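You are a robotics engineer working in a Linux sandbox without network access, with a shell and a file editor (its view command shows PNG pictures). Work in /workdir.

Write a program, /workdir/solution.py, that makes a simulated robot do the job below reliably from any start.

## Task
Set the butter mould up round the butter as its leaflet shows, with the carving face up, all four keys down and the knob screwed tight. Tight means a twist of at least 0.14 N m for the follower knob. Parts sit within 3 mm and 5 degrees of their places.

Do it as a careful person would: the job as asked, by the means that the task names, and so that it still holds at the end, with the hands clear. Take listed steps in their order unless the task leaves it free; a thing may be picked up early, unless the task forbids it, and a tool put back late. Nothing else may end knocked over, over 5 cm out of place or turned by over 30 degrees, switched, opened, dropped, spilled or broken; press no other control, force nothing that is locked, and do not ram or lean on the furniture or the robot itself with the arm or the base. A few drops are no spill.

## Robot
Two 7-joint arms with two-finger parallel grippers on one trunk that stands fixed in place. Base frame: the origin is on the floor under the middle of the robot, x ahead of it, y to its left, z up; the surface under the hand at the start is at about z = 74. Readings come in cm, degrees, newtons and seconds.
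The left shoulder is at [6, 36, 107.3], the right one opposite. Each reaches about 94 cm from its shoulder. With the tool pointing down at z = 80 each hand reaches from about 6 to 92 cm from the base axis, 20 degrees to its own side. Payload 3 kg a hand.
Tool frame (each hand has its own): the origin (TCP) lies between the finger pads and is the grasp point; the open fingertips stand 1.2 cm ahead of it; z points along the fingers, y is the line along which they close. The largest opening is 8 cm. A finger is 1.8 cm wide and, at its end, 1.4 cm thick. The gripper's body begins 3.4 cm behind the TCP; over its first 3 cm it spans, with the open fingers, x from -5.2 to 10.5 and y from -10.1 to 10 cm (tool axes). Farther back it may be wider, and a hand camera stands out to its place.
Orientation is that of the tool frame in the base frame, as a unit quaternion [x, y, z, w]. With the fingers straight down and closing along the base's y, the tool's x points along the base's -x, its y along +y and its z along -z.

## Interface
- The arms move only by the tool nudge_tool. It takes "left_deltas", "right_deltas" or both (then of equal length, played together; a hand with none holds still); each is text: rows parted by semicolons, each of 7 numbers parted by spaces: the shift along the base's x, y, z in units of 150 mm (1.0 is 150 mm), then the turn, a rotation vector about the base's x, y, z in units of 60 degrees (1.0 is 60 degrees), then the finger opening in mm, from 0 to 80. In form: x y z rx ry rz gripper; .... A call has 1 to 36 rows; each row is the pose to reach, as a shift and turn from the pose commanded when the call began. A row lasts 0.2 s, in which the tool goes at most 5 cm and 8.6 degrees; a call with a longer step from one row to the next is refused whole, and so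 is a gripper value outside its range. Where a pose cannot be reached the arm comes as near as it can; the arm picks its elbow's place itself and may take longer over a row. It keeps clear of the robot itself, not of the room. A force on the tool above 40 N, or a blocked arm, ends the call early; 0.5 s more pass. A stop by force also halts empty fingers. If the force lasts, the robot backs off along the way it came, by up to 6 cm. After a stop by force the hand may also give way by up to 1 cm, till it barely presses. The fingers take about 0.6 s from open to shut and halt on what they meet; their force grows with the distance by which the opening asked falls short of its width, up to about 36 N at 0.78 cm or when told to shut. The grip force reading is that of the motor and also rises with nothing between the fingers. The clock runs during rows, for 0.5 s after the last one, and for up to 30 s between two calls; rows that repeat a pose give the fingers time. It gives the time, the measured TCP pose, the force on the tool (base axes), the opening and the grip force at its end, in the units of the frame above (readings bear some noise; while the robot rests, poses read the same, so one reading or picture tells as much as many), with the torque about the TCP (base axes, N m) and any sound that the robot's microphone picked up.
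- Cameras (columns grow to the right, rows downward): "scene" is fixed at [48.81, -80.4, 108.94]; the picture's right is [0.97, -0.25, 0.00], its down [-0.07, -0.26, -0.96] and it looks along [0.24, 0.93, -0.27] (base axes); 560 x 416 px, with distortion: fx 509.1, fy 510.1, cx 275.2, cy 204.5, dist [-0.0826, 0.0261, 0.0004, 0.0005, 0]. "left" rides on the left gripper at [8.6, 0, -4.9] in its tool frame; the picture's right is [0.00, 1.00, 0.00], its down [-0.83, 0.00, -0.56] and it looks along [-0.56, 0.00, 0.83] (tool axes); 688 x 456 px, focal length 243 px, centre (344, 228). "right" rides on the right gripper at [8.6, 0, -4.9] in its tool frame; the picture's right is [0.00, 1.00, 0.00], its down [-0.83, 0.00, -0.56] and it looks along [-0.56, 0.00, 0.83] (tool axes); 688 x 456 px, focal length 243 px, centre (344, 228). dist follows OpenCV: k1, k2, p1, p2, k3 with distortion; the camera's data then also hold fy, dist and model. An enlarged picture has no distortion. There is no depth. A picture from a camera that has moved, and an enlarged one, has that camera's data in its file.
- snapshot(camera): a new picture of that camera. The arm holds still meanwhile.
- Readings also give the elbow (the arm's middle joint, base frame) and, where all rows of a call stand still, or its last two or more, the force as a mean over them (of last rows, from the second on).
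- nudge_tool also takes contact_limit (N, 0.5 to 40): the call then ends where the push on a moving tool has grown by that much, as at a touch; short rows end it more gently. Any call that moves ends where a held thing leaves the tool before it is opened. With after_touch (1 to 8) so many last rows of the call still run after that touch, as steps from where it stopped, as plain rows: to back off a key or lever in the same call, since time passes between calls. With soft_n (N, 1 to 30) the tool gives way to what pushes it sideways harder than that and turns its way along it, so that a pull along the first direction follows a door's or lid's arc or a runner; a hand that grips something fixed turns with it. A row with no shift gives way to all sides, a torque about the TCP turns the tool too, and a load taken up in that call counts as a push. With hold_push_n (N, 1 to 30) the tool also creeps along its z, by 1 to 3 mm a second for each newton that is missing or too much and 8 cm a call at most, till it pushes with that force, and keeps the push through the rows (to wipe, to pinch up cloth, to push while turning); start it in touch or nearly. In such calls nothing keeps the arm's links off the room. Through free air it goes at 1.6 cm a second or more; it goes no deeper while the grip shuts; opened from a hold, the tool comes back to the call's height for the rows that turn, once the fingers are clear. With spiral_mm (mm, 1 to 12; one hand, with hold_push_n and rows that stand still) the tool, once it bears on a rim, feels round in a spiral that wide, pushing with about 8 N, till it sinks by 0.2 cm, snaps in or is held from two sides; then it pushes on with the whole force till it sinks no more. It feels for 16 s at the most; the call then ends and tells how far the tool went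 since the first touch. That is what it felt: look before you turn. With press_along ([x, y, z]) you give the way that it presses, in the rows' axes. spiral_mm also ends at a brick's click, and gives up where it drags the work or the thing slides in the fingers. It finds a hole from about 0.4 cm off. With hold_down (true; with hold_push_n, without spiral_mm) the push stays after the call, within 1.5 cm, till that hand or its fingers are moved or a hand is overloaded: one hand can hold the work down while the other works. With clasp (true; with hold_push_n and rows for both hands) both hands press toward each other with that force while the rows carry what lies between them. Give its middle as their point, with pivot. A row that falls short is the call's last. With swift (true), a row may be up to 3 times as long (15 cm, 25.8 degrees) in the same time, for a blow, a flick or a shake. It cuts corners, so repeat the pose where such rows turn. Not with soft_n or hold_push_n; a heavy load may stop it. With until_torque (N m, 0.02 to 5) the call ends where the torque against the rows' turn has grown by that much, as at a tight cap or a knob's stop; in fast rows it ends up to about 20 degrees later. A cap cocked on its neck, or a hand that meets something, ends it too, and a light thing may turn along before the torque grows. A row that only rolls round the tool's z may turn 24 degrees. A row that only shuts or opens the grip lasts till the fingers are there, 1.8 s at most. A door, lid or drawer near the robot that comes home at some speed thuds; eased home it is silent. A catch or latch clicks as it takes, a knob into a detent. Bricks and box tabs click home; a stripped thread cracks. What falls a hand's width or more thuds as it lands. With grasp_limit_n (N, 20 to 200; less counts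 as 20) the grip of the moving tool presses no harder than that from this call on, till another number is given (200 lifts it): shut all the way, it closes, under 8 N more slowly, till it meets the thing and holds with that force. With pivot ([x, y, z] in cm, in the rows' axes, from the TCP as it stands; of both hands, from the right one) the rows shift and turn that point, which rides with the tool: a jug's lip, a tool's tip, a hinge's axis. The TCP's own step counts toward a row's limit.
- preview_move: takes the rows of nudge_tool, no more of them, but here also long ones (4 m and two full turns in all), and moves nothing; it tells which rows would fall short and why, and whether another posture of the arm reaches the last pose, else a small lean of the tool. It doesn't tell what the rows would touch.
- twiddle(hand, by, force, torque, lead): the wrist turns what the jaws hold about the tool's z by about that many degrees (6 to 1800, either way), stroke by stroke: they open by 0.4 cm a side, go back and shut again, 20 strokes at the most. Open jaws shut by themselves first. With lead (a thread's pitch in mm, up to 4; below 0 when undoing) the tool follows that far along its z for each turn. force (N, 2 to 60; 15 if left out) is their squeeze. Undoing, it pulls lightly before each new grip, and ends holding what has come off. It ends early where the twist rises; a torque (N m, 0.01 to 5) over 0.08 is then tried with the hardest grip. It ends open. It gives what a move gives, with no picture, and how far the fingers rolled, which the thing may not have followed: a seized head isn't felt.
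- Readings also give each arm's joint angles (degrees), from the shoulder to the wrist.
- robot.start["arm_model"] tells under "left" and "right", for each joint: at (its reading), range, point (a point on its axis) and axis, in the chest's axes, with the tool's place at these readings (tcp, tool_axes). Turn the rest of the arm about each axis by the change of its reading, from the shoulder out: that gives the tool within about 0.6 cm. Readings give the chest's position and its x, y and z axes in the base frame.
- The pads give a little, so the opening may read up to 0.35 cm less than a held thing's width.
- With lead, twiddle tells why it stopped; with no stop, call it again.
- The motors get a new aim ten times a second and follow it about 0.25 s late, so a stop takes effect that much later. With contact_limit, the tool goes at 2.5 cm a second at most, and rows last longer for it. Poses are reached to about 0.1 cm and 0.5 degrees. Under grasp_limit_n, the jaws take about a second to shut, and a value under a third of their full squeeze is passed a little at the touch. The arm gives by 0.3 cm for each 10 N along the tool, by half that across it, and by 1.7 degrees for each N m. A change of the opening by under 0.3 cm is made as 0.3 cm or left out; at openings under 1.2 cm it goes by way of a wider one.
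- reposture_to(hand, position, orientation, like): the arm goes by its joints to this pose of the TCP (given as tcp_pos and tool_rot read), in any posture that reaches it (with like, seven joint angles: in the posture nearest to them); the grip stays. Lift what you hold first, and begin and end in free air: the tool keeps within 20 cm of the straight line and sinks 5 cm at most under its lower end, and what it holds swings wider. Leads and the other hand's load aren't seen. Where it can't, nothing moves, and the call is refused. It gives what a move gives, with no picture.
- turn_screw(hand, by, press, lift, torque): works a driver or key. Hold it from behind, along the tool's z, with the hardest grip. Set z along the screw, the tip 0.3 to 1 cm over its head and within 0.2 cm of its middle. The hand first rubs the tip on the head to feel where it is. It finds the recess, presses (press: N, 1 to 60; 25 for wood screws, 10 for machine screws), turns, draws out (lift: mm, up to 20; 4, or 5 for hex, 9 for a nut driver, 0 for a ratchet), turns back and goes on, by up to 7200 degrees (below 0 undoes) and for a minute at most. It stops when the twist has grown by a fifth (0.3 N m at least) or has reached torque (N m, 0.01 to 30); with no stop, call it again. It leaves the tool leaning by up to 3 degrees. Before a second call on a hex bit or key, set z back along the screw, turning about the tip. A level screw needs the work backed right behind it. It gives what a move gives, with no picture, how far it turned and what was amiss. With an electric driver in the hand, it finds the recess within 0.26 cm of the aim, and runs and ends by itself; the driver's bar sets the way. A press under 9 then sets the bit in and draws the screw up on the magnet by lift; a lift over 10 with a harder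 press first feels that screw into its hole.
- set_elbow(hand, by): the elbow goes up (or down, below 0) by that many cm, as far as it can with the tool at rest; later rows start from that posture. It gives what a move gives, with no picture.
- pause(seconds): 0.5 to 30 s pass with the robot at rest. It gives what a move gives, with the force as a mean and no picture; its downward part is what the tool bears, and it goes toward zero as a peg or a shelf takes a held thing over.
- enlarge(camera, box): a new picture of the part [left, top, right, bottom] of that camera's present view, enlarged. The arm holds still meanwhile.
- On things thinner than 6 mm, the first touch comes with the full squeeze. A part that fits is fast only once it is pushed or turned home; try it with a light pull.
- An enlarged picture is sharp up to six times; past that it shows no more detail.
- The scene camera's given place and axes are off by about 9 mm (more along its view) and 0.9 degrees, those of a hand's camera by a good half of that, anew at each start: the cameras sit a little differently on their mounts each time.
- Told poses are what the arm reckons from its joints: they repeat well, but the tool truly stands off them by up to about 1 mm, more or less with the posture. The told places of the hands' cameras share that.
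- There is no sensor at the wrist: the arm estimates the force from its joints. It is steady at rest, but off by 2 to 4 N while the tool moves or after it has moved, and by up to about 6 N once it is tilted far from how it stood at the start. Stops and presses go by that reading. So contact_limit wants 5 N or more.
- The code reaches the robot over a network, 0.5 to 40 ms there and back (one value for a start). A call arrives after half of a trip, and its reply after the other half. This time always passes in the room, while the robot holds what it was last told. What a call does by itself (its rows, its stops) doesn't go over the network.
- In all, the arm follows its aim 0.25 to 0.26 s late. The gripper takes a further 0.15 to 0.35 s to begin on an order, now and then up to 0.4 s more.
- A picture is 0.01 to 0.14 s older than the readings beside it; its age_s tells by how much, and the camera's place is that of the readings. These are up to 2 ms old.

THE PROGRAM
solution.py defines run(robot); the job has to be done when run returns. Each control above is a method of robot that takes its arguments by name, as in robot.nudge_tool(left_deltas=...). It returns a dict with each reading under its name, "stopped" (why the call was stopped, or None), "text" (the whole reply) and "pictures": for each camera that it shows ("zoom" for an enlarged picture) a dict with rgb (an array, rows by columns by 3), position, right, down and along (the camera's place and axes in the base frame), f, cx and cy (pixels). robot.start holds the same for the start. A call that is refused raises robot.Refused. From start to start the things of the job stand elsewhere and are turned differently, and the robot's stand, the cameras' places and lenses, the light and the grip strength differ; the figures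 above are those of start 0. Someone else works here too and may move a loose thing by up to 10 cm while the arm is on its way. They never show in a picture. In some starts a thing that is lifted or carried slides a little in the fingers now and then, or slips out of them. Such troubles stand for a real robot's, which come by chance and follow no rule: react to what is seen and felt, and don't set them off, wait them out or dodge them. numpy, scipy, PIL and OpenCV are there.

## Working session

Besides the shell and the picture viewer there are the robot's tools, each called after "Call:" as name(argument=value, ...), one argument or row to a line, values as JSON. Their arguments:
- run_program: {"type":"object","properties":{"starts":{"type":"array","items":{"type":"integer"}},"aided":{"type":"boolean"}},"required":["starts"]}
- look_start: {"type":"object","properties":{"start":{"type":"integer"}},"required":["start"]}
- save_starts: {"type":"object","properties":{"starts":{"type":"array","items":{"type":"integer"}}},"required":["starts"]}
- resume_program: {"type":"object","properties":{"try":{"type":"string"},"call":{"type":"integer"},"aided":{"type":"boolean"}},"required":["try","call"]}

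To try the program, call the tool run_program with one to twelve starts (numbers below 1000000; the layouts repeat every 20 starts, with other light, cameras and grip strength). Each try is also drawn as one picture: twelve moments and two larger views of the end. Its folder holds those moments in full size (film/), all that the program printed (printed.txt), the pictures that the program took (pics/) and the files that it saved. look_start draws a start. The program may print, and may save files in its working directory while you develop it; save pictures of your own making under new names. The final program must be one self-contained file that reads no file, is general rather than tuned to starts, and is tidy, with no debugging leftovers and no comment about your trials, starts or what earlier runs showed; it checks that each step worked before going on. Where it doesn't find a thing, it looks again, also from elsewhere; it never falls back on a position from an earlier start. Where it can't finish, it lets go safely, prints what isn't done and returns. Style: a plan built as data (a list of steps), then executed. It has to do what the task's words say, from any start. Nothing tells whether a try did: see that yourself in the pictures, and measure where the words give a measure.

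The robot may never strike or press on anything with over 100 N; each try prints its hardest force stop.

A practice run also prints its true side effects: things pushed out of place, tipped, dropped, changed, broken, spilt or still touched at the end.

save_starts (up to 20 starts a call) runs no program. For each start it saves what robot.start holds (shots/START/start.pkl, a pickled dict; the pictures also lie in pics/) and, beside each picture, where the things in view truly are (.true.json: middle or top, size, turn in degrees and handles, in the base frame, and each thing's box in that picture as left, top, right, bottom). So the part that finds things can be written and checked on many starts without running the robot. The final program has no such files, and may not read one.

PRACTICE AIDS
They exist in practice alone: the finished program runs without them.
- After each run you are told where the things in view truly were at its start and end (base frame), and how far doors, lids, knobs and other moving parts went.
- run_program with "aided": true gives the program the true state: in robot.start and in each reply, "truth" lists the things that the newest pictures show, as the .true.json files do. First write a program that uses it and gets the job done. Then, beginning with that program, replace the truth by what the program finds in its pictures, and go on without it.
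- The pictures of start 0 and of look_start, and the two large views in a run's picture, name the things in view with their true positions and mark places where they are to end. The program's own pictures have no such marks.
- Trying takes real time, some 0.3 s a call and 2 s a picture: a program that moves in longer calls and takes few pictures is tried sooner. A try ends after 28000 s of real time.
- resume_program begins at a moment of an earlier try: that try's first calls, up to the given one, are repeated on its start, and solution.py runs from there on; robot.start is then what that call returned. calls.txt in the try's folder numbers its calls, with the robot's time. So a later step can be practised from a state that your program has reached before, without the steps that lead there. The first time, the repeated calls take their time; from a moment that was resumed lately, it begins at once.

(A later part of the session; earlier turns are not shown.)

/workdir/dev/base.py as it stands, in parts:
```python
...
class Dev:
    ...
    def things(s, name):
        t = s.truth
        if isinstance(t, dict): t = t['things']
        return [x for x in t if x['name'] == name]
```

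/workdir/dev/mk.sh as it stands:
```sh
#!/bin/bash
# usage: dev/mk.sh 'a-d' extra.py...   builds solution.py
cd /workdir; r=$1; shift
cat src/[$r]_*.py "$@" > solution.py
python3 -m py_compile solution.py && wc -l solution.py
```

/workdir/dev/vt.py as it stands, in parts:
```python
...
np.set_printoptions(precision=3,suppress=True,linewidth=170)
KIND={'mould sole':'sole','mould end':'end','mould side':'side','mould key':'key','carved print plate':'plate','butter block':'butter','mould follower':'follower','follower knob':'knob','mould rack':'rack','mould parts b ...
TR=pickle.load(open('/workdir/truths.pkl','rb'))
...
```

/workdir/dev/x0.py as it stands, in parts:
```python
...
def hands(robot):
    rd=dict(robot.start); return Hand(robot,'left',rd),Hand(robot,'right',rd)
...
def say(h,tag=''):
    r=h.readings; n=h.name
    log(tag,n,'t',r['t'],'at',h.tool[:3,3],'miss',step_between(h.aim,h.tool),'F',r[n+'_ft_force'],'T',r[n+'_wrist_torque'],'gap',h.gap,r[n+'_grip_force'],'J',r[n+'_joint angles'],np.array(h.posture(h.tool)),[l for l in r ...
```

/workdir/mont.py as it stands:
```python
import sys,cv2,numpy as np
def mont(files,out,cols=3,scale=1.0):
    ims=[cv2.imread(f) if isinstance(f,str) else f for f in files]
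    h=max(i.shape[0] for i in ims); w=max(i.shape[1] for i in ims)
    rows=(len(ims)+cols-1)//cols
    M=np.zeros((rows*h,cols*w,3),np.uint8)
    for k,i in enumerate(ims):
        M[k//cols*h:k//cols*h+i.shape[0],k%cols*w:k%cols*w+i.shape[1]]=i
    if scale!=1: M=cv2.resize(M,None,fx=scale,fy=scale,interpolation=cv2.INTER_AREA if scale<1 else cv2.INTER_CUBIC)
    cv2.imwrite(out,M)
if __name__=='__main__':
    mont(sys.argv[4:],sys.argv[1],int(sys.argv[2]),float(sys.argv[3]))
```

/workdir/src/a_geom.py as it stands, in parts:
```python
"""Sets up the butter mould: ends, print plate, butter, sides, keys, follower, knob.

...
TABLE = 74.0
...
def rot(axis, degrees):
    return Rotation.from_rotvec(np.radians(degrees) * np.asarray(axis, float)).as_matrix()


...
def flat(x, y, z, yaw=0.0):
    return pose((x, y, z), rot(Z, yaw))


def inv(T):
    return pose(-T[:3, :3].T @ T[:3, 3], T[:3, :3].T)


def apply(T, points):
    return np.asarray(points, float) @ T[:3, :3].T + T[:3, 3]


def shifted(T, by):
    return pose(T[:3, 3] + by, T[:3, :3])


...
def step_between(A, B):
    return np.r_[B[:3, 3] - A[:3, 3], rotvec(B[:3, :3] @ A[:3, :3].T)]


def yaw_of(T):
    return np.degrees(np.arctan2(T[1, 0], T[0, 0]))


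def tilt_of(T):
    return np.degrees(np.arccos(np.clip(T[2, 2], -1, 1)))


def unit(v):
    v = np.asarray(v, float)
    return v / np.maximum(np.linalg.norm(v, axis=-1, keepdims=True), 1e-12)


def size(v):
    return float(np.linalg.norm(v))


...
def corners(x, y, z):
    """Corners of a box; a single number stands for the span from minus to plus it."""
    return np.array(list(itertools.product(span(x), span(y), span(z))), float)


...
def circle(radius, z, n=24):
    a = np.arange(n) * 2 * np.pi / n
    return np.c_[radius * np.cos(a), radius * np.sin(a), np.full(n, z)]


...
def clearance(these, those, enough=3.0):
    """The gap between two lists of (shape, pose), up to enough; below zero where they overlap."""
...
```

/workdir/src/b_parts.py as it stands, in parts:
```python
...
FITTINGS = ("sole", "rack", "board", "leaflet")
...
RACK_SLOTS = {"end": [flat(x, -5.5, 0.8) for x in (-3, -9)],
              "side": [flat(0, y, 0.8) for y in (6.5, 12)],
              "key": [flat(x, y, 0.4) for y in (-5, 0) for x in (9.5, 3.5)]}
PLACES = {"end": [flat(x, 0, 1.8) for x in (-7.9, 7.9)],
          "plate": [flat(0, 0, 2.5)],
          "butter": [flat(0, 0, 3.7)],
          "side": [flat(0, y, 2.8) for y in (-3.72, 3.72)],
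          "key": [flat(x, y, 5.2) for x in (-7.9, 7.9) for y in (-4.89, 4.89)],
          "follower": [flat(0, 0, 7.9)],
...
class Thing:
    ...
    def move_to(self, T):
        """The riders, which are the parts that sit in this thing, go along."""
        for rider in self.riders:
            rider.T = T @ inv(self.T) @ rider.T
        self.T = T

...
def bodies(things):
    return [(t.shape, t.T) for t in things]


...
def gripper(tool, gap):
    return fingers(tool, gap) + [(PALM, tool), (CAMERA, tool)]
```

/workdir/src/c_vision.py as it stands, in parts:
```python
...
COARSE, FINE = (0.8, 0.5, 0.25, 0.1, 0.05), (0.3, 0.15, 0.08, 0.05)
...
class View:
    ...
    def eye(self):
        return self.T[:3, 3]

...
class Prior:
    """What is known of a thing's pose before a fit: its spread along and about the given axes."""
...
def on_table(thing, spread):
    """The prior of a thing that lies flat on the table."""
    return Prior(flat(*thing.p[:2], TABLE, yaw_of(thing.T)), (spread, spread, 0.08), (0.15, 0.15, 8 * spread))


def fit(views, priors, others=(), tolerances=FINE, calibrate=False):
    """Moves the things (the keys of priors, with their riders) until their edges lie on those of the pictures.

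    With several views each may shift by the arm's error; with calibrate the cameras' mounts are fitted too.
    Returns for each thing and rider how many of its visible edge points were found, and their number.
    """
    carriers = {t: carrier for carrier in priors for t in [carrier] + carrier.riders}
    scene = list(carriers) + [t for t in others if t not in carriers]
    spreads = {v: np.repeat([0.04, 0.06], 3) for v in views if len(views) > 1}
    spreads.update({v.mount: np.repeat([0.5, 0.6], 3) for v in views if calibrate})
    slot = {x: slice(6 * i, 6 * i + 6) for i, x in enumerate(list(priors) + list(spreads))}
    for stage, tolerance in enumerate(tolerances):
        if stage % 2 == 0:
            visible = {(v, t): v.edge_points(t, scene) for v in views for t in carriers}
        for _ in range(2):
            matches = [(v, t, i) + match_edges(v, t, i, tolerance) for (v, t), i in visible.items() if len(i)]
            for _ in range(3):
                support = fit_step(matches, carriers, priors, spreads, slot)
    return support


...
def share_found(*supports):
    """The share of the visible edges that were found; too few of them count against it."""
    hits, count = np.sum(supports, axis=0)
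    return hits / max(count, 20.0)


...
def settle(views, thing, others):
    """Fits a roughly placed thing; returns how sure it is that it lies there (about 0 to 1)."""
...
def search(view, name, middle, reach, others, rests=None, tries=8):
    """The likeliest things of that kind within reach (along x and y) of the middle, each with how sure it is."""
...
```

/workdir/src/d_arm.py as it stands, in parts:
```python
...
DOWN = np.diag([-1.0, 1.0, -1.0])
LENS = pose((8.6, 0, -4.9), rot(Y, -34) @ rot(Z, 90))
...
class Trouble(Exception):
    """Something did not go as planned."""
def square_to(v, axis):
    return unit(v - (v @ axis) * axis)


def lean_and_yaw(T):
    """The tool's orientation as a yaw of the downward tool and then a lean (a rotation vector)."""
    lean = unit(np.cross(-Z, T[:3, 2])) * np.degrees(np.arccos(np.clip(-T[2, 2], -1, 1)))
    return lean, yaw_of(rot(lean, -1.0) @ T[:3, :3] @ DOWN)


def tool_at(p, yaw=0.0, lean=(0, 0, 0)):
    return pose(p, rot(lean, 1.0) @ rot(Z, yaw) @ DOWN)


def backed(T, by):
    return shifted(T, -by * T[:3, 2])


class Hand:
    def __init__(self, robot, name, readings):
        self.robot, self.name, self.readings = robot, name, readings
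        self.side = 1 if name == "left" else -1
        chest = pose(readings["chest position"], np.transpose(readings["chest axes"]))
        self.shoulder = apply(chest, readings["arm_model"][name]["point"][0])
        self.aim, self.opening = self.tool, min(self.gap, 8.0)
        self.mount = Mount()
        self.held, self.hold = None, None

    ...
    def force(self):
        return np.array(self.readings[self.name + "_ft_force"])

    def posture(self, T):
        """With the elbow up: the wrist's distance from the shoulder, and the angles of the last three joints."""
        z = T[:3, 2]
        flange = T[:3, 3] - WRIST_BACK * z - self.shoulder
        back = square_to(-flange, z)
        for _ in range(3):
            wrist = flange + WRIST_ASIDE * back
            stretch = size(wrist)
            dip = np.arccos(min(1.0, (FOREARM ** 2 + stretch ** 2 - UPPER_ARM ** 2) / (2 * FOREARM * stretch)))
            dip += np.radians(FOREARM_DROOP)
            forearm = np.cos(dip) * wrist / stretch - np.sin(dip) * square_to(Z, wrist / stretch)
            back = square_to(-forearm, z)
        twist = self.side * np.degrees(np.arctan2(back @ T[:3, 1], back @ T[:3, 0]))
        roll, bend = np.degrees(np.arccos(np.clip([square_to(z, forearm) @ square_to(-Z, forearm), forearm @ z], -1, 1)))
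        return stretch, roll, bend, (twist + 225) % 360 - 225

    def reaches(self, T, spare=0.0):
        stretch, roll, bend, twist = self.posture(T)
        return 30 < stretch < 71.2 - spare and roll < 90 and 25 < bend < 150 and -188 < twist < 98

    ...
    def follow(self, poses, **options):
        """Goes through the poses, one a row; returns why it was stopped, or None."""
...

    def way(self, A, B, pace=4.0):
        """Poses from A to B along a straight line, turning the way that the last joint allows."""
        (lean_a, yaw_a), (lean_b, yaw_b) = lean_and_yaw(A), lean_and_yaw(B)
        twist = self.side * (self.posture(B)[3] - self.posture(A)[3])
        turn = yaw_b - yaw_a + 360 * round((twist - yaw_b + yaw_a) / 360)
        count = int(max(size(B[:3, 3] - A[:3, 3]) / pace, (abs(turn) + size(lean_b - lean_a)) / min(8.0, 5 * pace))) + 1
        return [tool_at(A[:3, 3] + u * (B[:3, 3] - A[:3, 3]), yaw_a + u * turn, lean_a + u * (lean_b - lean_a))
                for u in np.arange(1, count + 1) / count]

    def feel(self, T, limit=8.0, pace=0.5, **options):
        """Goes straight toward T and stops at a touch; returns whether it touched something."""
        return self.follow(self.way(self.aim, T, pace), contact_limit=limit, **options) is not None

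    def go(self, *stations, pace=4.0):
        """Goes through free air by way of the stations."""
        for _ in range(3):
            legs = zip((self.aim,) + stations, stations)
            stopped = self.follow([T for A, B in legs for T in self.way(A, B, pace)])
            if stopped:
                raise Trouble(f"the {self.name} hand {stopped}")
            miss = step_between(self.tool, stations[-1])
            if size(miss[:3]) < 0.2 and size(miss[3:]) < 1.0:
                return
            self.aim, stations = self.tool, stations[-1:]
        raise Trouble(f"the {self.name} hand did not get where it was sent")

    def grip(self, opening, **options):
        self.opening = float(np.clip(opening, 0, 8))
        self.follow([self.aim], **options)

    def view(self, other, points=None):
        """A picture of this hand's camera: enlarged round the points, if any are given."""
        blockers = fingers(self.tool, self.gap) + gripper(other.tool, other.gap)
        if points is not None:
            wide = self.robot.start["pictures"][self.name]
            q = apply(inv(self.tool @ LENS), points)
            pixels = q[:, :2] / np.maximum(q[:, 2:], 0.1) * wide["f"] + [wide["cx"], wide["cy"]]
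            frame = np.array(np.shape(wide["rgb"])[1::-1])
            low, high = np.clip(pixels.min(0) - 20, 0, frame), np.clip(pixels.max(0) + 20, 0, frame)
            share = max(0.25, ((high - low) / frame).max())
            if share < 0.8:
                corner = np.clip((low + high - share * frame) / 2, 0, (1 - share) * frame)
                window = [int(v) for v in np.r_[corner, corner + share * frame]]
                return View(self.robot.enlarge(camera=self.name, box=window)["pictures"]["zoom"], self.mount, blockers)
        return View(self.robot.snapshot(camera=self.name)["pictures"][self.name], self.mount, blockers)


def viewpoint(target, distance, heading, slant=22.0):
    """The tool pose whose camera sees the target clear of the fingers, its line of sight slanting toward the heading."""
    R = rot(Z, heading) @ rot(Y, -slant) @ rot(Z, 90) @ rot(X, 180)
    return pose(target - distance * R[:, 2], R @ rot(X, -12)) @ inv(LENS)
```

View /workdir/v/o.png

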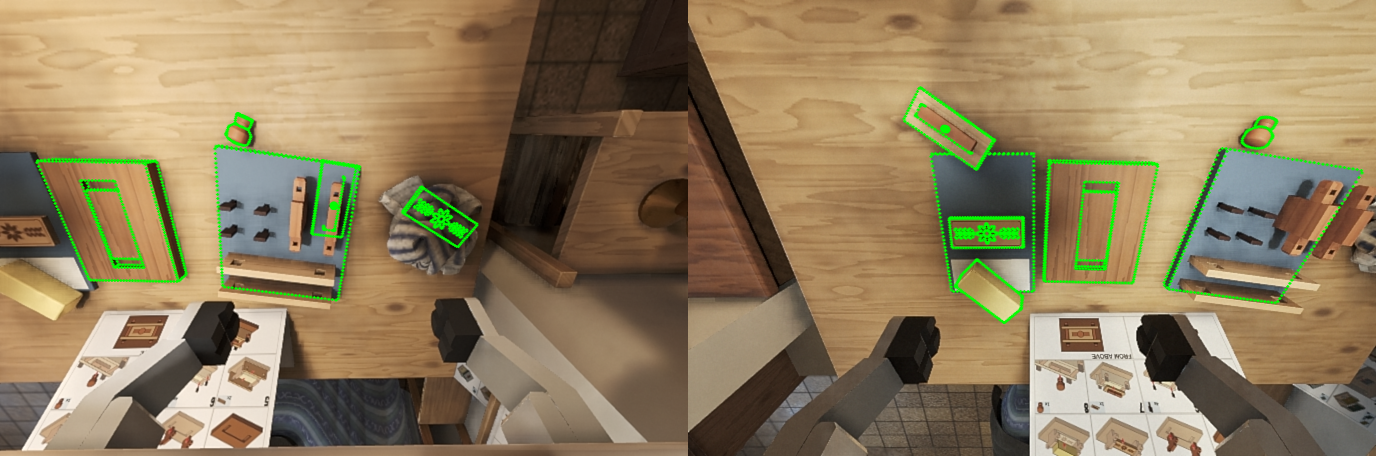

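```bash
cd /workdir && cat > src/e_grasp.py <<'E'


# ---------------------------------------------------------------- choosing grasps

ROUND = circle(1, 0, 12)[:6]

# Where a part can be pinched: the TCP's deepest place, the closing axis, the width and a cost.
# It is fitted with one of the first sort; those of the second only serve to pick it up when it lies otherwise.
PINCHES = {
    "end": ([((0, 0, 6.5), X, 1.8, 0)],
            [((0, 0, 2.4), Y, 6.0, 0), ((0, 0, 3.7), Z, 7.4, 2), ((0, 0, 1.8), X, 1.8, 1)]),
    "side": ([((x, 0, 5.55), Y, 1.4, abs(x)) for x in (0, -2, 2)],
             [((x, 0, 3.2), Z, 6.4, abs(x) / 4) for x in (0, -4.5, 4.5)] + [((x, 0, 1.0), Y, 1.4, 1) for x in (-3, 3)]),
    "key": ([((0, 0, 4.45), X, 2.2, 0), ((0, 0, 4.45), Y, 0.8, 2)],
            [((0, 0, 1.6), X, 0.8, 0), ((0, 0, 1.6), Y, 0.8, 0)]),
    "plate": ([((x, 0, 0.7), Y, 5.8, abs(x) / 3) for x in (0, -2, 2)],
              [((x, 0, 0.5), Y, 5.8, 0) for x in (0, -3, 3)] + [((x, 0, 0.6), Z, 1.2, 0) for x in (-3, 3)]),
    "butter": ([((x, 0, 2.6), Y, 5.4, 2 * abs(x)) for x in (0, -1, 1)],
               [((0, 0, 2.1), Z, 4.2, 0), ((0, 0, 1.6), Y, 5.4, 0)]),
    "follower": ([((x, 0, 1.75), Y, 2.0, abs(x)) for x in (0, -2, 2)],
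                 [((x, 0, 0.6), Y, 5.8, 0) for x in (0, -3, 3)]),
    "knob": ([((0, 0, 3.3), across, 3.6, 0) for across in ROUND],
             [((0, 0, 0.6), across, 2.4, 0) for across in ROUND]),
}
HALF_TURN = [flat(0, 0, 0, yaw) for yaw in (0, 180)]
SYMMETRIES = {kind: HALF_TURN for kind in PINCHES}
SYMMETRIES["knob"] = [flat(0, 0, 0, yaw) for yaw in range(0, 360, 30)]
APPROACH = 4.5


class Grasp:
    """The tool's pose in a part's frame. The roll is a slant of the pads that lasts only till the part comes free."""

    def __init__(self, T, width, cost, roll=0.0, opening=None):
        self.T, self.width, self.cost, self.roll, self.opening = T, width, cost, roll, opening

    def tool(self, part_pose):
        return part_pose @ self.T @ pose(R=rot(X, self.roll))


def grasps(kind, for_fitting):
    pitches = range(-180, 180, 15) if not for_fitting else (0,) if kind == "knob" else range(-30, 31, 10)
    for point, across, width, cost in PINCHES[kind][0 if for_fitting else 1]:
        along = Y if across is Z else -Z
        for closing, pitch, back in itertools.product((across, -across), pitches, (0, 0.5, 0.95)):
            R = np.c_[np.cross(closing, along), closing, along] @ rot(Y, pitch)
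            yield Grasp(backed(pose(point, R), back), width, cost + 2 * back + for_fitting * abs(pitch) / 8)


def room_for(tool, gap, obstacles):
    """The gap between the gripper and the obstacles or the table."""
    hand = gripper(tool, gap)
    return min(lowest(hand) - TABLE, clearance(hand, obstacles, 1.0))


def opening_for(grasp, part_pose, part, obstacles):
    """The widest of a few openings with which the hand can come in, or None."""
    tool = grasp.tool(part_pose)
    if clearance(gripper(grasp.T, grasp.width + 0.3), [(part.shape, np.eye(4))], 1.0) < 0.1:
        return None
    for spare in (2.4, 1.5, 0.8):
        opening = min(8.0, grasp.width + spare + 2.5 * np.sin(np.radians(abs(grasp.roll))))
        if all(room_for(backed(tool, by), opening, obstacles + [(part.shape, part_pose)]) > 0.15 for by in (0, 1.5, APPROACH)):
            return opening
    return None


class Target:
    """A part's place on its base, and the stations (shifts from that place) through which it comes in."""

    def __init__(self, base, place, stations):
        self.base, self.place, self.stations = base, place, stations

    def pose(self, shift=(0, 0, 0)):
        return self.base.T @ shifted(self.place, shift)

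    def turned_for(self, hand, part, grasp, obstacles):
        """This target with the part turned so that the hand can fit it with that grasp, or None."""
        options = []
        for symmetry in SYMMETRIES[part.kind]:
            target = Target(self.base, self.place @ symmetry, self.stations)
            tools = [target.pose(shift) @ grasp.T for shift in [(0, 0, 0), 12 * Z] + self.stations]
            if all(hand.reaches(tool) for tool in tools):
                camera_outside = size((apply(tools[0], LENS[:3, 3]) - self.base.p)[:2])
                options.append((abs(hand.posture(tools[0])[3] + 45) / 100 - camera_outside / 4, tools, target))
        for _, tools, target in sorted(options, key=lambda option: option[0]):
            if all(room_for(tool, grasp.width + 0.6, obstacles) > 0.1 for tool in tools):
                return target
        return None


def picks(hands, part, obstacles, for_fitting, wanted):
    """Yields each hand and grasp that can take the part where it lies and is wanted, the best first."""
    options = []
    for grasp, roll in itertools.product(grasps(part.kind, for_fitting), (0, -6, 6, -12, 12, -19, 19, -27, 27)):
        slanted = Grasp(grasp.T, grasp.width, grasp.cost + abs(roll) / 3, roll)
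        tool = slanted.tool(part.T)
        lean = size(lean_and_yaw(tool)[0])
        if lean < 62:
            options += [(slanted.cost + lean / 20 + size(part.p - hand.shoulder) / 5, hand, slanted, tool) for hand in hands]
    for _, hand, grasp, tool in sorted(options, key=lambda option: option[0]):
        if hand.reaches(tool) and hand.reaches(shifted(tool, 10 * Z)):
            grasp.opening = opening_for(grasp, part.T, part, obstacles)
            if grasp.opening and wanted(hand, grasp):
                yield hand, grasp


def meeting_pose(giver, given, taker, taken):
    """A pose in mid-air at which both hands can hold the part, each coming from its own side; or None."""
    apart = unit((taken.T - given.T)[:3, 2]) * giver.side
    mean = (taken.T + given.T)[:3, 2]
    down = square_to(mean + 0.01 * given.T[:3, 0], apart)
    for lean in (20, 0, 40, 60, 90, 120, 150, 180, 210, 240, 270, 300, 330):
        for yaw in (0, -20, 20):
            R = rot(Z, yaw) @ rot(Y, -lean) @ DOWN @ np.array([np.cross(apart, down), apart, down])
            T = pose(np.array([58, 0, TABLE + 27]) - R @ taken.T[:3, 3], R)
            tools = ((giver, T @ given.T), (taker, T @ taken.T), (taker, backed(T @ taken.T, 10)))
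            if all(hand.reaches(tool) and tool[2, 2] < 0.1 for hand, tool in tools):
                return T
    return None


def handover(giver, given, taker, part, target, obstacles):
    """The taker's grasp and the meeting pose for passing the part on so that it can be fitted, or None."""
    holding = gripper(given.T, given.width) + gripper(given.T, given.width + 1.0)
    for taken in sorted(grasps(part.kind, True), key=lambda grasp: grasp.cost):
        taken.opening = min(8.0, taken.width + 1.8)
        coming = gripper(taken.T, taken.width) + gripper(taken.T, taken.opening) + gripper(backed(taken.T, 3), taken.opening)
        if taken.T[:3, 2] @ given.T[:3, 2] < 0.4:
            meeting = meeting_pose(giver, given, taker, taken)
            if meeting is not None and clearance(coming, holding, 1.0) > 0.35 and target.turned_for(taker, part, taken, obstacles):
                return taken, meeting
    return None
E
cat > src/f_bench.py <<'E'


# ---------------------------------------------------------------- keeping track of things

SURE = 0.68
WORK_AREA = np.array([66.0, 0.0, TABLE])


class Bench:
    """The two hands, and all that is known of the things on the table."""

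    def __init__(self, robot):
        readings = dict(robot.start)
        self.hands = [Hand(robot, name, readings) for name in ("left", "right")]
        self.things = []

    def other(self, hand):
        return self.hands[hand is self.hands[0]]

    def all(self, kind):
        return [t for t in self.things if t.kind == kind]

    def besides(self, thing):
        return [t for t in self.things if t is not thing and t not in thing.riders]

    def carrier(self, part):
        return next((t for t in self.things if part in t.riders), None)

    def loosen(self, part):
        if self.carrier(part):
            self.carrier(part).riders.remove(part)

    # ------------------------------------------------ getting about

    def travel(self, hand, T):
        """Goes to T by way of a level above everything on the table, with the other hand out of the way."""
        if not self.other(hand).held:
            self.park(self.other(hand))
        self.cross(hand, T)

    def cross(self, hand, T):
        tops = [apply(t.T, t.shape.corners)[:, 2].max() for t in self.things if t.kind != "leaflet" and t is not hand.held]
        hang = max(P[2, 3] - lowest(hand.bodies(P)) for P in [hand.aim] + hand.way(hand.aim, T))
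        level = max(tops + [TABLE + 10]) + 2.0 + hang
        start, end = [shifted(P, max(0.0, level - P[2, 3]) * Z) for P in (hand.aim, T)]
        hand.go(start, end, pace=3.0 if hand.held else 4.0)
        if end[2, 3] > T[2, 3] and hand.feel(T):
            raise Trouble(f"the {hand.name} hand met something on its way down")

    def park(self, hand):
        place = tool_at((52, 44 * hand.side, TABLE + 32))
        if size(step_between(hand.aim, place)) > 2:
            self.cross(hand, place)

    def view(self, hand, *things):
        points = np.vstack([t.centre + corners(*[t.shape.radius * 0.7 + 1.5] * 3) for t in things]) if things else None
        return hand.view(self.other(hand), points)

    def look_at(self, point, distance, turn=0, slant=22, hand=None):
        """Brings a camera to where it sees the point, turned that far from the line from its shoulder."""
        hand = hand or min(self.hands, key=lambda h: size(point - h.shoulder))
        out = (point - hand.shoulder) * [1, 1, 0]
        heading = np.degrees(np.arctan2(out[1], out[0])) - turn * hand.side
        tools = [viewpoint(point - short * unit(out), distance, heading, slant) for short in range(0, 60, 2)]
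        tool = next((T for T in tools if hand.reaches(T, 2.0)), None)
        if tool is None:
            raise Trouble("no camera can be brought there")
        hand.opening = 8.0
        self.travel(hand, tool)
        return hand

    # ------------------------------------------------ finding

    def overviews(self, turn=0):
        views = []
        for hand in self.hands:
            hand.opening = 8.0
            self.cross(hand, viewpoint(WORK_AREA + 27 * hand.side * Y, 46, -turn * hand.side, 10 if turn == 0 else 22))
        for hand in self.hands:
            views.append(self.view(hand))
        return views

    def best_in(self, views, kind, others, middle=None, reach=(32, 36)):
        """The likeliest thing of that kind in any of the views, and how sure it is."""
        found = [(0.0, None)]
        for view in views:
            around = middle if middle is not None else np.r_[WORK_AREA[0] + 22 * (kind == "leaflet"), 0.6 * view.eye[1]]
            results = search(view, kind, around, reach, others)
            if kind == "rack":
                results = [(settle([view], rack, others), rack) for _, bare in results[:2] for rack in filled_racks(bare)]
            found += results
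        return max(found, key=lambda result: result[0])

    def survey(self):
        """Finds everything, and works out how the hands' cameras truly sit."""
        missing = ["rack", "sole", "board", "leaflet", "plate", "butter", "follower", "knob"]
        for turn in (0, 40, -40):
            views = self.overviews(turn)
            for kind in list(missing):
                sureness, thing = self.best_in(views, kind, self.things)
                if sureness > (0.5 if kind in FITTINGS else SURE):
                    self.things += [thing] + thing.riders
                    missing.remove(kind)
            if set(missing) <= {"board", "leaflet"}:
                break
        else:
            raise Trouble("not found: " + ", ".join(missing))
        for hand, view in zip(self.hands, views):
            self.calibrate(hand, view)
        for thing in self.things:
            if thing.kind not in FITTINGS[:3] and not self.carrier(thing):
                settle(views, thing, self.things)

    def calibrate(self, hand, overview):
        sole, views = self.all("sole")[0], [overview]
        for _ in range(3):
            for turn, slant in ((0, 25), (80, 30), (170, 12)):
                views.append(self.view(self.look_at(sole.centre, 27, turn, slant, hand)))
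            priors = {t: on_table(t, 1.0) for t in self.things if t.kind in FITTINGS[:3]}
            fit(views, priors, self.things, (1.2, 0.8) + COARSE, calibrate=True)
            if all(share_found(*fit([v], {t: Prior(t.T, 1e-3, 1e-3) for t in priors}, self.things, (0.1,)).values()) > 0.55
                   for v in views[-3:]):
                return
            hand.mount.error, views = np.zeros(6), []
            for thing in priors:
                self.relocate(thing)
        raise Trouble(f"the {hand.name} camera's pictures do not agree")

    def confirm(self, view, thing):
        """Refits a thing near where it was; returns whether it is still there."""
        carrier, before = self.carrier(thing) or thing, (self.carrier(thing) or thing).T
        prior = on_table(carrier, 0.5) if carrier.kind in FITTINGS else Prior(before, 0.5, 4.0)
        support = fit([view], {carrier: prior}, self.things, (0.5, 0.3) + FINE[1:])
        there = share_found(*support.values()) > 0.55 and support[thing][0] > 0.45 * support[thing][1]
        if not there:
            carrier.move_to(before)
        return there

    def relocate(self, thing):
        """Looks for a thing that is not where it was: first near there, then all over the table."""
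        carrier = self.carrier(thing)
        if carrier:
            self.relocate(carrier)
            if self.confirm(self.view(self.look_at(thing.centre, 24), thing), thing):
                return
            self.loosen(thing)
        others, last = self.besides(thing), thing.centre
        for near, turn in ((True, 0), (True, 90), (False, 0), (True, 170), (False, 40)):
            if near:
                views = [self.view(self.look_at(last * [1, 1, 0] + TABLE * Z, 22 + thing.shape.radius, turn, 12))]
                sureness, found = self.best_in(views, thing.kind, others, last, (16, 16))
            else:
                sureness, found = self.best_in(self.overviews(turn), thing.kind, others)
            if sureness > 0.55:
                thing.move_to(min((found.T @ S for S in HALF_TURN), key=lambda T: size(step_between(T, thing.T)[3:])))
                view = self.view(self.look_at(thing.centre, 18 + thing.shape.radius, 90 if turn < 90 else 0), thing)
                if settle([view], thing, others) > SURE:
                    return
        raise Trouble(f"the {thing.kind} cannot be found")


def filled_racks(bare):
    """The rack with its parts in their slots, both ways round."""
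    for S in HALF_TURN:
        rack = Thing("rack", bare.T @ S)
        rack.riders = [Thing(kind, rack.T @ slot) for kind, slots in RACK_SLOTS.items() for slot in slots]
        yield rack
E
python3 - <<'E'
s=open('/workdir/src/a_geom.py').read()
s+='''

def lowest(these):
    return min(apply(T, shape.corners)[:, 2].min() for shape, T in these)
'''
open('/workdir/src/a_geom.py','w').write(s)
s=open('/workdir/src/d_arm.py').read()
s=s.replace('''    def posture(self, T):''','''    def bodies(self, T):
        return gripper(T, self.opening) + ([(self.held.shape, T @ self.hold)] if self.held else [])

    def posture(self, T):''')
s=s.replace("roll < 90 and 25 < bend < 150","roll < 70 + bend / 2 and 25 < bend < 150")
s=s.replace('''    def way(self, A, B, pace=4.0):''','''    def route(self, stations, pace):
        return [T for A, B in zip((self.aim,) + stations, stations) for T in self.way(A, B, pace)]

    def way(self, A, B, pace=4.0):''')
s=s.replace('''    def feel(self, T, limit=8.0, pace=0.5, **options):
        """Goes straight toward T and stops at a touch; returns whether it touched something."""
        return self.follow(self.way(self.aim, T, pace), contact_limit=limit, **options) is not None
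''','''    def feel(self, *stations, limit=8.0, pace=0.5):
        """Goes slowly by way of the stations and stops at a touch; returns whether it was stopped."""
        return self.follow(self.route(stations, pace), contact_limit=limit) is not None
''')
s=s.replace('''            legs = zip((self.aim,) + stations, stations)
            stopped = self.follow([T for A, B in legs for T in self.way(A, B, pace)])
''','''            stopped = self.follow(self.route(stations, pace))
''')
open('/workdir/src/d_arm.py','w').write(s)
E
cat > src/g_job.py <<'E'


# ---------------------------------------------------------------- the job

# The stations through which each part comes in, as shifts from its place; y counts outward.
STATIONS = {"end": [(0, 0, 4.0), (0, 0, 1.5)],
            "plate": [(0, 0, 9.0), (0, 0, 7.3), (0, 0, 0.9)],
            "butter": [(0, 0, 7.5), (0, 0, 1.0)],
            "side": [(0, 4.8, 8.0), (0, 4.8, 1.0), (0, 4.2, 0.1)],
            "key": [(0, 0, 6.5), (0, 0, 3.3)],
            "follower": [(0, 0, 4.0), (0, 0, 1.8)],
            "knob": [(0, 0, 3.5), (0, 0, 1.3)]}
REACH = 78.5
BUTTER_GRIP_N = 4.5
KNOB_TORQUE_NM = 0.22


class Job(Bench):
    def __init__(self, robot):
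        super().__init__(robot)
        self.robot, self.fitted = robot, {}

    @property
    def sole(self):
        return self.all("sole")[0]

    def target(self, kind, number):
        place = PLACES[kind][number]
        stations = [np.multiply(shift, (1, np.sign(place[1, 3]), 1)) for shift in STATIONS[kind]]
        if kind == "knob":
            return Target(self.fitted["follower", 0], inv(PLACES["follower"][0]) @ place, stations)
        return Target(self.sole, place, stations)

    # ------------------------------------------------ the sole

    def overreach(self, T):
        """How far the farthest place on a sole at T lies beyond easy reach of the hand that serves it."""
        left, right = self.hands
        spots = [(left, p) for p in apply(T, np.r_[corners(7.9, 4.9, 0), corners(0, 8.5, 0)])] + [(right, T[:3, 3])]
        return max(size((p - hand.shoulder)[:2]) for hand, p in spots) - REACH

    def free_slide(self, obstacles):
        """The shortest slide of the sole into reach that keeps it off the obstacles, or None."""
        sole, options = self.sole, []
        room = min(0.6, clearance(bodies([sole]), obstacles) - 0.1)
        for direction in circle(1, 0, 72):
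            slides = [d * direction for d in np.arange(1.0, 32.0)]
            ends = [i for i, slide in enumerate(slides) if self.overreach(shifted(sole.T, slide)) < -0.7]
            if ends:
                gaps = [clearance([(sole.shape, shifted(sole.T, slide))], obstacles, 4.0) for slide in slides[ends[0]::-2]]
                if min(gaps) > room:
                    options.append((ends[0] - 2 * gaps[0], slides[ends[0]]))
        return min(options, key=lambda option: option[0])[1] if options else None

    def bring_sole_near(self):
        """Slides the sole over the table, with two fingertips in its recess, until all its places are in reach."""
        sole = self.sole
        for _ in range(4):
            if self.overreach(sole.T) < 0:
                return
            slide = self.free_slide(bodies(self.besides(sole)))
            if slide is None:
                slide = self.free_slide(bodies([t for t in self.besides(sole) if t.kind in FITTINGS]))
            if slide is None:
                raise Trouble("the sole is out of reach and hemmed in")
            presses = [(hand, flat(x, 0, 3.75) @ pose(R=rot(Z, yaw) @ DOWN @ rot(Y, pitch)))
                       for pitch in (0, -15, 15, -30, 30) for x in (0, -2.5, 2.5) for yaw in (90, -90)
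                       for hand in sorted(self.hands, key=lambda h: size(sole.p - h.shoulder))]
            hand, press = next(((h, P) for h, P in presses if h.reaches(sole.T @ P) and h.reaches(shifted(sole.T @ P, slide))), (None, None))
            if hand is None:
                raise Trouble("the sole is out of reach")
            hand.opening = 5.0
            self.travel(hand, shifted(sole.T @ press, 10 * Z))
            if self.confirm(self.view(hand), sole):
                hand.feel(shifted(sole.T @ press, 1.5 * Z), shifted(sole.T @ press, -0.1 * Z))
                hand.follow(hand.way(hand.aim, shifted(hand.aim, slide), 0.5), hold_push_n=13)
                hand.aim = hand.tool
                sole.move_to(shifted(sole.T, (hand.tool - sole.T @ press)[:3, 3] * [1, 1, 0]))
                hand.go(shifted(hand.aim, 14 * Z))
                if settle([self.view(hand)], sole, self.things) > SURE:
                    continue
            self.relocate(sole)
        raise Trouble("the sole does not slide into reach")

    # ------------------------------------------------ picking up

    def choose_pick(self, part, target):
        obstacles = bodies(self.besides(part))
        if part.kind == "knob":
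            level = square_to(np.cross(Z, part.T[:3, 2]) + 0.05 * part.T[:3, 0], part.T[:3, 2])
            part.T = pose(part.p, np.c_[level, np.cross(part.T[:3, 2], level), part.T[:3, 2]])
        options = itertools.chain(
            picks(self.hands, part, obstacles, True, lambda hand, grasp: target.turned_for(hand, part, grasp, obstacles)),
            picks(self.hands, part, obstacles, False, lambda hand, grasp: handover(hand, grasp, self.other(hand), part, target, obstacles)))
        for choice in options:
            return choice
        raise Trouble(f"the {part.kind} lies where no hand can take it")

    def come_over(self, part, target):
        """Brings a hand to just short of the part, looking at it on the way; returns the hand and its grasp."""
        for _ in range(6):
            hand, grasp = self.choose_pick(part, target)
            hand.opening = grasp.opening
            self.travel(hand, shifted(backed(grasp.tool(part.T), APPROACH), 7 * Z))
            if self.confirm(self.view(hand, part), part):
                if hand.feel(backed(grasp.tool(part.T), APPROACH)):
                    raise Trouble(f"something is in the way to the {part.kind}")
                if self.confirm(self.view(hand, part), part):
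                    if hand.reaches(grasp.tool(part.T), -0.3) and opening_for(grasp, part.T, part, bodies(self.besides(part))):
                        return hand, grasp
                    continue
            self.relocate(part)
        raise Trouble(f"no grasp on the {part.kind} holds up")

    def close_on(self, hand, part, grasp):
        """Goes in, shuts the fingers and checks that the part is between them."""
        tool = grasp.tool(part.T)
        if hand.feel(backed(tool, 2.5), tool) and size((hand.tool - tool)[:3, 3]) > 0.3:
            raise Trouble(f"the fingers met something at the {part.kind}")
        if part.kind == "butter":
            hand.grip_gently(grasp.width + 2.5 * np.sin(np.radians(abs(grasp.roll))), BUTTER_GRIP_N)
        else:
            hand.grip(0)
        if not -0.45 < hand.gap - grasp.width < 0.25 + abs(grasp.roll) / 25:
            raise Trouble(f"the fingers missed the {part.kind}")
        self.loosen(part)
        hand.held, hand.hold, hand.width = part, inv(hand.tool) @ part.T, grasp.width

    def pick(self, part, target):
        hand, grasp = self.come_over(part, target)
        self.close_on(hand, part, grasp)
        if hand.feel(shifted(hand.aim, 2.0 * Z), limit=18):
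            raise Trouble(f"the {part.kind} does not come free")
        hand.go(shifted(hand.aim, 6.0 * Z), pace=2.0)
        self.measure_hold(hand, self.view(hand, part), [inv(grasp.T), hand.hold])
        return hand

    def measure_hold(self, hand, view, guesses=()):
        """Sees how the part lies in the fingers, which it may have slid in or left."""
        part, tool, results = hand.held, hand.tool, []
        if hand.gap < hand.width - 0.7:
            raise Trouble(f"the {part.kind} has slipped out")
        guesses = list(guesses) or [hand.hold]
        slid = [pose((x, 0, z), rot(Y, pitch)) @ guesses[0]
                for pitch in (0, -15, 15, -30, 30) for x, z in ((0, 0.6), (-0.8, 0), (0.8, 0))]
        for holds, tolerances in ((guesses, FINE), (slid, COARSE[1:])):
            for hold in holds:
                part.T = tool @ hold
                prior = Prior(part.T, (0.4, 0.15, 0.4), (8.0 if part.kind == "butter" else 1.5, 6.0, 2.0), tool[:3, :3])
                results.append((share_found(fit([view], {part: prior}, self.things, tolerances)[part]), part.T))
            share, T = max(results, key=lambda result: result[0])
            if share > 0.6:
                break
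        if share < 0.35:
            raise Trouble(f"the {part.kind} cannot be made out in the fingers")
        part.T, hand.hold = T, inv(tool) @ T

    def pass_on(self, giver, target):
        """Hands the part over, so that the other hand holds it as it has to be fitted."""
        part, taker = giver.held, self.other(giver)
        given = Grasp(inv(giver.hold), giver.width, 0)
        plan = handover(giver, given, taker, part, target, bodies(self.besides(part)))
        if not plan:
            raise Trouble(f"the {part.kind} cannot be handed over")
        taken, meeting = plan
        self.travel(giver, meeting @ given.T)
        taker.opening = taken.opening
        self.cross(taker, backed(taken.tool(part.T), 10))
        self.measure_hold(giver, self.view(giver, part))
        if taker.feel(backed(taken.tool(part.T), APPROACH)) or not self.confirm(self.view(taker, part), part):
            raise Trouble(f"the {part.kind} is not where the {taker.name} hand expects it")
        giver.hold = inv(giver.tool) @ part.T
        self.close_on(taker, part, taken)
        giver.held = None
        giver.grip(giver.width + 1.0)
        giver.feel(backed(giver.aim, 4.0))
        giver.go(backed(giver.aim, 10.0))
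        self.park(giver)
        self.measure_hold(taker, self.view(taker, part), [inv(taken.T)])
        return taker

    # ------------------------------------------------ fitting

    def measure(self, hand, target):
        """Sees the held part and its base in one picture."""
        view = self.view(hand, hand.held) if hand.held.shape.radius < 4 else self.view(hand)
        self.measure_hold(hand, view)
        if not self.confirm(view, self.sole):
            raise Trouble("the mould is not where it was")
        if target.base is not self.sole:
            fit([view], {target.base: Prior(target.base.T, 0.1, 0.5)}, self.things)

    def bring_in(self, hand, target):
        """Takes the held part through its stations, correcting at each."""
        def tool(shift):
            return target.pose(shift) @ inv(hand.hold)

        self.travel(hand, tool(target.stations[0]))
        self.measure(hand, target)
        for here, there in zip(target.stations, target.stations[1:]):
            if hand.feel(tool(here), tool(there)):
                raise Trouble(f"the {hand.held.kind} met something on its way in")
            self.measure(hand, target)

    def push_home(self, hand, target):
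        """The last stretch; where the part lands on a rim it is drawn back and tried a little to the side."""
        last = np.array(target.stations[-1])
        inward = -np.eye(3)[np.abs(last).argmax()] * np.sign(last[np.abs(last).argmax()])
        for aside in (0 * X, 0 * X, 0.1 * X, -0.1 * X, 0.1 * np.cross(X, inward), -0.1 * np.cross(X, inward)):
            start, home = last + aside, last + aside + (0.15 - last @ inward) * inward
            hand.feel(*[target.pose(shift) @ inv(hand.hold) for shift in (start, home)], limit=10, pace=0.25)
            self.measure(hand, target)
            if (apply(inv(target.base.T), hand.held.p) - target.place[:3, 3]) @ inward > -0.14:
                return
            hand.feel(target.pose(last) @ inv(hand.hold), limit=15)
            self.measure(hand, target)
        raise Trouble(f"the {hand.held.kind} does not go home")

    def screw_down(self, hand, target):
        """Sets the knob on the follower's stud and turns it tight."""
        hand.feel(*[target.pose(shift) @ inv(hand.hold) for shift in (target.stations[-1], (0, 0, 0))], limit=5, pace=0.12)
        knob, hand.held = hand.held, None
        for _ in range(3):
            reply = hand.take_in(self.robot.twiddle(hand=hand.name, by=1440, force=20, torque=KNOB_TORQUE_NM, lead=2.0))
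            hand.aim, hand.opening = hand.tool, hand.gap
            log(reply["text"])
            knob.T = hand.tool @ hand.hold
            break

    def let_go(self, hand):
        hand.held = None
        hand.grip(hand.width + 0.9)
        hand.feel(backed(hand.aim, 2.5))
        hand.go(shifted(hand.aim, 4.0 * Z))

    def misfit(self, views, part, target):
        """How far a part is seen to lie from its place, as a share of what the job allows."""
        part.T = min((target.pose() @ S for S in SYMMETRIES[part.kind]), key=lambda T: size(step_between(T, part.T)[3:]))
        goal = part.T
        support = fit(views, {part: Prior(goal, 0.3, 2.0)}, self.things)[part]
        off = step_between(goal, part.T)
        middle = size(part.centre - apply(goal, part.shape.centre))
        return max(middle / 0.3, size(off[3:]) / 5.0, 0.45 / max(share_found(support), 0.01))

    def fit_part(self, kind, number):
        target = self.target(kind, number)
        part = self.fitted.get((kind, number)) or self.next_part(kind)
        hand = self.pick(part, target)
        for _ in range(3):
            turned = target.turned_for(hand, part, Grasp(inv(hand.hold), hand.width, 0), bodies(self.besides(part)))
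            if turned and (hand.hold[2, 2] < (-0.99 if kind == "knob" else -0.7)):
                break
            hand = self.pass_on(hand, target)
        else:
            raise Trouble(f"the {kind} cannot be brought to its place")
        self.bring_in(hand, turned)
        (self.screw_down if kind == "knob" else self.push_home)(hand, turned)
        self.let_go(hand)
        view = self.view(hand, part)
        self.confirm(view, self.sole)
        if self.misfit([view], part, turned) > 0.9:
            raise Trouble(f"the {kind} is not in its place")
        if kind in RACK_SLOTS:
            part.T = turned.pose()
        self.sole.riders.append(part)
        self.fitted[kind, number] = part

    def next_part(self, kind):
        """A part of that kind that is not fitted yet, a loose one first."""
        spare = [t for t in self.all(kind) if t not in self.fitted.values()]
        return min(spare, key=lambda t: self.carrier(t) is not None)
E
cat > src/h_run.py <<'E'


PLAN = [("survey",), ("bring_sole_near",),
        ("fit_part", "end", 0), ("fit_part", "end", 1),
        ("fit_part", "plate", 0),
        ("fit_part", "butter", 0),
        ("fit_part", "side", 0), ("fit_part", "side", 1),
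        ("fit_part", "key", 0), ("fit_part", "key", 1), ("fit_part", "key", 2), ("fit_part", "key", 3),
        ("fit_part", "follower", 0),
        ("fit_part", "knob", 0)]


def run(robot):
    job = Job(robot)
    for action, *details in PLAN:
        getattr(job, action)(*details)
    for hand in job.hands:
        job.park(hand)
E
python3 - <<'E'
s=open('/workdir/src/d_arm.py').read()
s=s.replace("self.held, self.hold = None, None","self.held, self.hold, self.width = None, None, 0.0")
s=s.replace('''    def view(self, other''','''    def grip_gently(self, width, force):
        """Shuts step by step on something soft until it is held with that force."""
        self.grip(width - 0.15)
        while self.readings[self.name + "_grip_force"] < force and self.opening > width - 2.0:
            self.grip(self.opening - 0.3)

    def view(self, other''')
open('/workdir/src/d_arm.py','w').write(s)
E
cat > dev/hooks.py <<'E'

# ======== dev hooks
import pickle, time, functools, traceback, copy
np.set_printoptions(precision=2,suppress=True,linewidth=200)
KIND={'mould sole':'sole','mould end':'end','mould side':'side','mould key':'key','carved print plate':'plate','butter block':'butter','mould follower':'follower','follower knob':'knob','mould rack':'rack','mould parts board':'board','mould leaflet':'leaflet'}
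_f=open('log.txt','w'); _p=open('log.pkl','wb'); G={'job':None,'n':0,'depth':0,'calls':0,'truth':None,'view':None}
def log(*a): print(' '*G['depth'],*a,file=_f,flush=True)
def fmt(a):
    if isinstance(a,Thing): return '%s@%s/%.0f/t%.0f'%(a.kind,a.centre,yaw_of(a.T),tilt_of(a.T))
    if isinstance(a,Hand): return a.name
    if isinstance(a,Grasp): return 'G(p%s z%s y%s w%.1f r%d o%s)'%(a.T[:3,3],a.T[:3,2],a.T[:3,1],a.width,a.roll,a.opening)
    if isinstance(a,View): return 'v%d'%a.n
    if isinstance(a,(float,np.floating)): return '%.2f'%a
    if isinstance(a,np.ndarray): return str(a[:3,3] if a.shape==(4,4) else a)
    if isinstance(a,(list,tuple)): return '['+','.join(map(fmt,a[:3]))+']'
    if isinstance(a,(str,int,bool,np.bool_)) or a is None: return str(a)
    return '.'
def trace(cls,name,pre=False,post=None):
    f=getattr(cls,name)
    @functools.wraps(f)
    def g(self,*a,**k):
        if pre: log('>',name,*map(fmt,a),'call',G['calls'],'t',G['job'].hands[0].readings['t']); G['depth']+=1
        t0=time.process_time()
        try: r=f(self,*a,**k)
        except Trouble as e:
            if not getattr(e,'seen',0): log('!!',name,e); e.seen=1
            raise
        finally: G['depth']-=pre
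        dt=time.process_time()-t0
        if post: log(name,post(self,a,r),'(%.0fs)'%dt if dt>3 else '')
        return r
    setattr(cls,name,g)
def vs_truth(t):
    c=[np.array(x['centre']) for x in (G['truth'] or []) if KIND.get(x['name'])==t.kind]
    return 'true%+s'%(min(c,key=lambda q:size(q-t.centre))-t.centre) if c else ''
_fit=fit
def fit(views,priors,others=(),*a,**k):
    before={t:t.T for t in priors}; r=_fit(views,priors,others,*a,**k); G['support']=r; G['step']={t:step_between(before[t],t.T) for t in priors}; return r
def sup(): return ' '.join('%s %.0f/%.0f'%(t.kind[:3],*s) for t,s in G['support'].items() if s[1]>0)
def flush_view():
    if G['view']:
        d=G['view']; d['after']=[(t.kind,t.T) for t in G['job'].things]; pickle.dump(d,_p); _p.flush(); G['view']=None
_view=Hand.view
def view(self,other,points=None):
    flush_view(); v=_view(self,other,points); v.n=G['n']; G['n']+=1
    G['view']=dict(tag=v.n,hand=self.name,told=v.told,f=v.f,middle=v.middle,rgb=cv2.imencode('.png',v.rgb)[1],tool=self.tool,gap=self.gap,otool=other.tool,ogap=other.gap,mount=self.mount.error.copy(),before=[(t.kind,t.T) for t in G['job'].things],truth=G['truth'],held=self.held and G['job'].things.index(self.held))
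    return v
Hand.view=view
_take=Hand.take_in
def take_in(self,reply):
    flush_view(); r=_take(self,reply); n=self.name
    extra=[l[:150] for l in r['text'].split('\n') if not l.startswith(('left_','right_','t:','chest','left joints','right joints'))]
    if extra or G.get('verbose'): log('   *',n,self.tool[:3,3],'F',r[n+'_ft_force'],'gap',self.gap,r[n+'_grip_force'],extra)
    return r
Hand.take_in=take_in
class Spy:
    def __init__(s,r): s.r=r; s.start=r.start; s.Refused=r.Refused
    def __getattr__(s,name):
        def call(**k):
            G['calls']+=1; r=getattr(s.r,name)(**k)
            if r.get('truth'): G['truth']=r['truth']
            return r
        return call
_init=Job.__init__
def init(self,robot): G['job']=self; _init(self,robot)
Job.__init__=init
for n in('fit_part','survey','bring_sole_near','relocate','pass_on','push_home','screw_down','recover','inspect'):
    if hasattr(Job,n): trace(Job,n,True)
trace(Job,'best_in',post=lambda s,a,r:'%s %.2f %s'%(a[1],r[0],fmt(r[1])))
trace(Job,'calibrate',post=lambda s,a,r:'%s %s %s'%(a[0].name,a[0].mount.error,sup()))
trace(Job,'confirm',post=lambda s,a,r:'%s %s %s step%s %s %s'%(fmt(a[0]),r,fmt(a[1]),list(G['step'].values())[0],sup(),vs_truth(a[1])))
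trace(Job,'measure_hold',post=lambda s,a,r:'%s tcp%s lean%s %s %s'%(fmt(a[1]),inv(a[0].hold)[:3,3],inv(a[0].hold)[:3,2],sup(),vs_truth(a[0].held)))
trace(Job,'measure',post=lambda s,a,r:'  off%s F%s'%(step_between(a[1].place,inv(a[1].base.T)@a[0].held.T),a[0].force))
trace(Job,'choose_pick',post=lambda s,a,r:'%s %s J%s'%(fmt(a[0]),fmt(r),np.array(r[0].posture(r[1].tool(a[0].T)))))
trace(Job,'free_slide',post=lambda s,a,r:fmt(r))
trace(Job,'misfit',post=lambda s,a,r:'%s %.2f %s %s %s'%(fmt(a[0]),r,list(G['step'].values())[0],sup(),vs_truth(a[1])))
trace(Hand,'grip',post=lambda s,a,r:'%s %.2f gap %.2f N %.1f'%(s.name,s.opening,s.gap,s.readings[s.name+'_grip_force']))
_run=run
def run(robot):
    try: _run(Spy(robot))
    except Exception as e:
        log(traceback.format_exc()); print('EXC',repr(e)[:200])
    flush_view(); log('end, calls',G['calls'],'cpu %.0f'%time.process_time())
E
sed -i 's/\[a-e\]_/[a-g]_/' dev/vt.py; dev/mk.sh a-h dev/hooks.py
```

```text
1491 solution.py
```

Call:
run_program(
  starts=[0],
  aided=true,
)

```text
start 0: the program ran to its end; ended at 144 s after 59 calls; force stops 0; side effects: none; picture: runs/010_start0/film.png
truly, at the start (base frame, cm): mould sole middle [74.6, -0.9, 75.4], turned -90.0 degrees; mould end middle [65.7, 34.4, 78.5], turned -91.0 degrees; mould side middle [77.6, 25.3, 78.0], turned -91.0 degrees; mould end middle [65.6, 28.4, 78.5], turned -91.0 degrees; mould side middle [83.1, 25.2, 78.0], turned -91.0 degrees; mould key middle [71.1, 21.8, 77.2], turned -91.0 degrees; mould key middle [71.0, 15.8, 77.2], turned -91.0 degrees; mould key middle [66.1, 21.9, 77.2], turned -91.0 degrees; mould key middle [66.0, 15.9, 77.2], turned -91.0 degrees; carved print plate middle [71.3, -25.4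, 75.8], turned -89.0 degrees; butter block middle [79.2, -21.8, 77.4], turned -93.0 degrees; mould follower middle [56.5, -28.2, 76.8], turned -39.0 degrees; follower knob middle [60.2, 16.2, 77.6], turned 74.0 degrees; mould rack middle [71.1, 25.3, 74.9], turned -91.0 degrees; mould parts board middle [71.3, -25.4, 74.6], turned -89.0 degrees
truly, at the end (base frame, cm): mould sole middle [65.5, -1.4, 75.4], turned -90.0 degrees; mould end middle [65.7, 34.4, 78.5], turned -91.0 degrees; mould side middle [77.6, 25.3, 78.0], turned -91.0 degrees; mould end middle [65.6, 28.4, 78.5], turned -91.0 degrees; mould side middle [83.1, 25.2, 78.0], turned -91.0 degrees; mould key middle [71.1, 21.8, 77.2], turned -91.0 degrees; mould key middle [71.0, 15.8, 77.2], turned -91.0 degrees; mould key middle [66.1, 21.9, 77.2], turned -91.0 degrees; mould key middle [66.0, 15.9, 77.2], turned -91.0 degrees; carved print plate middle [71.3, -25.4, 75.8], turned -89.0 degrees; butter block middle [79.2, -21.8, 77.4], turned -93.0 degrees; mould follower middle [56.5, -28.2, 76.8], turned -39.0 degrees; follower knob middle [60.2, 16.2, 77.6], turned 74.0 degrees; mould parts board middle [71.3, -25.4, 74.6], turned -89.0 degrees; mould rack middle [71.1, 25.3, 74.9], turned -91.0 degrees; mould leaflet middle [100.8, -4.3, 87.3], turned -93.0 degrees
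EXC Trouble('the sole does not slide into reach')
```

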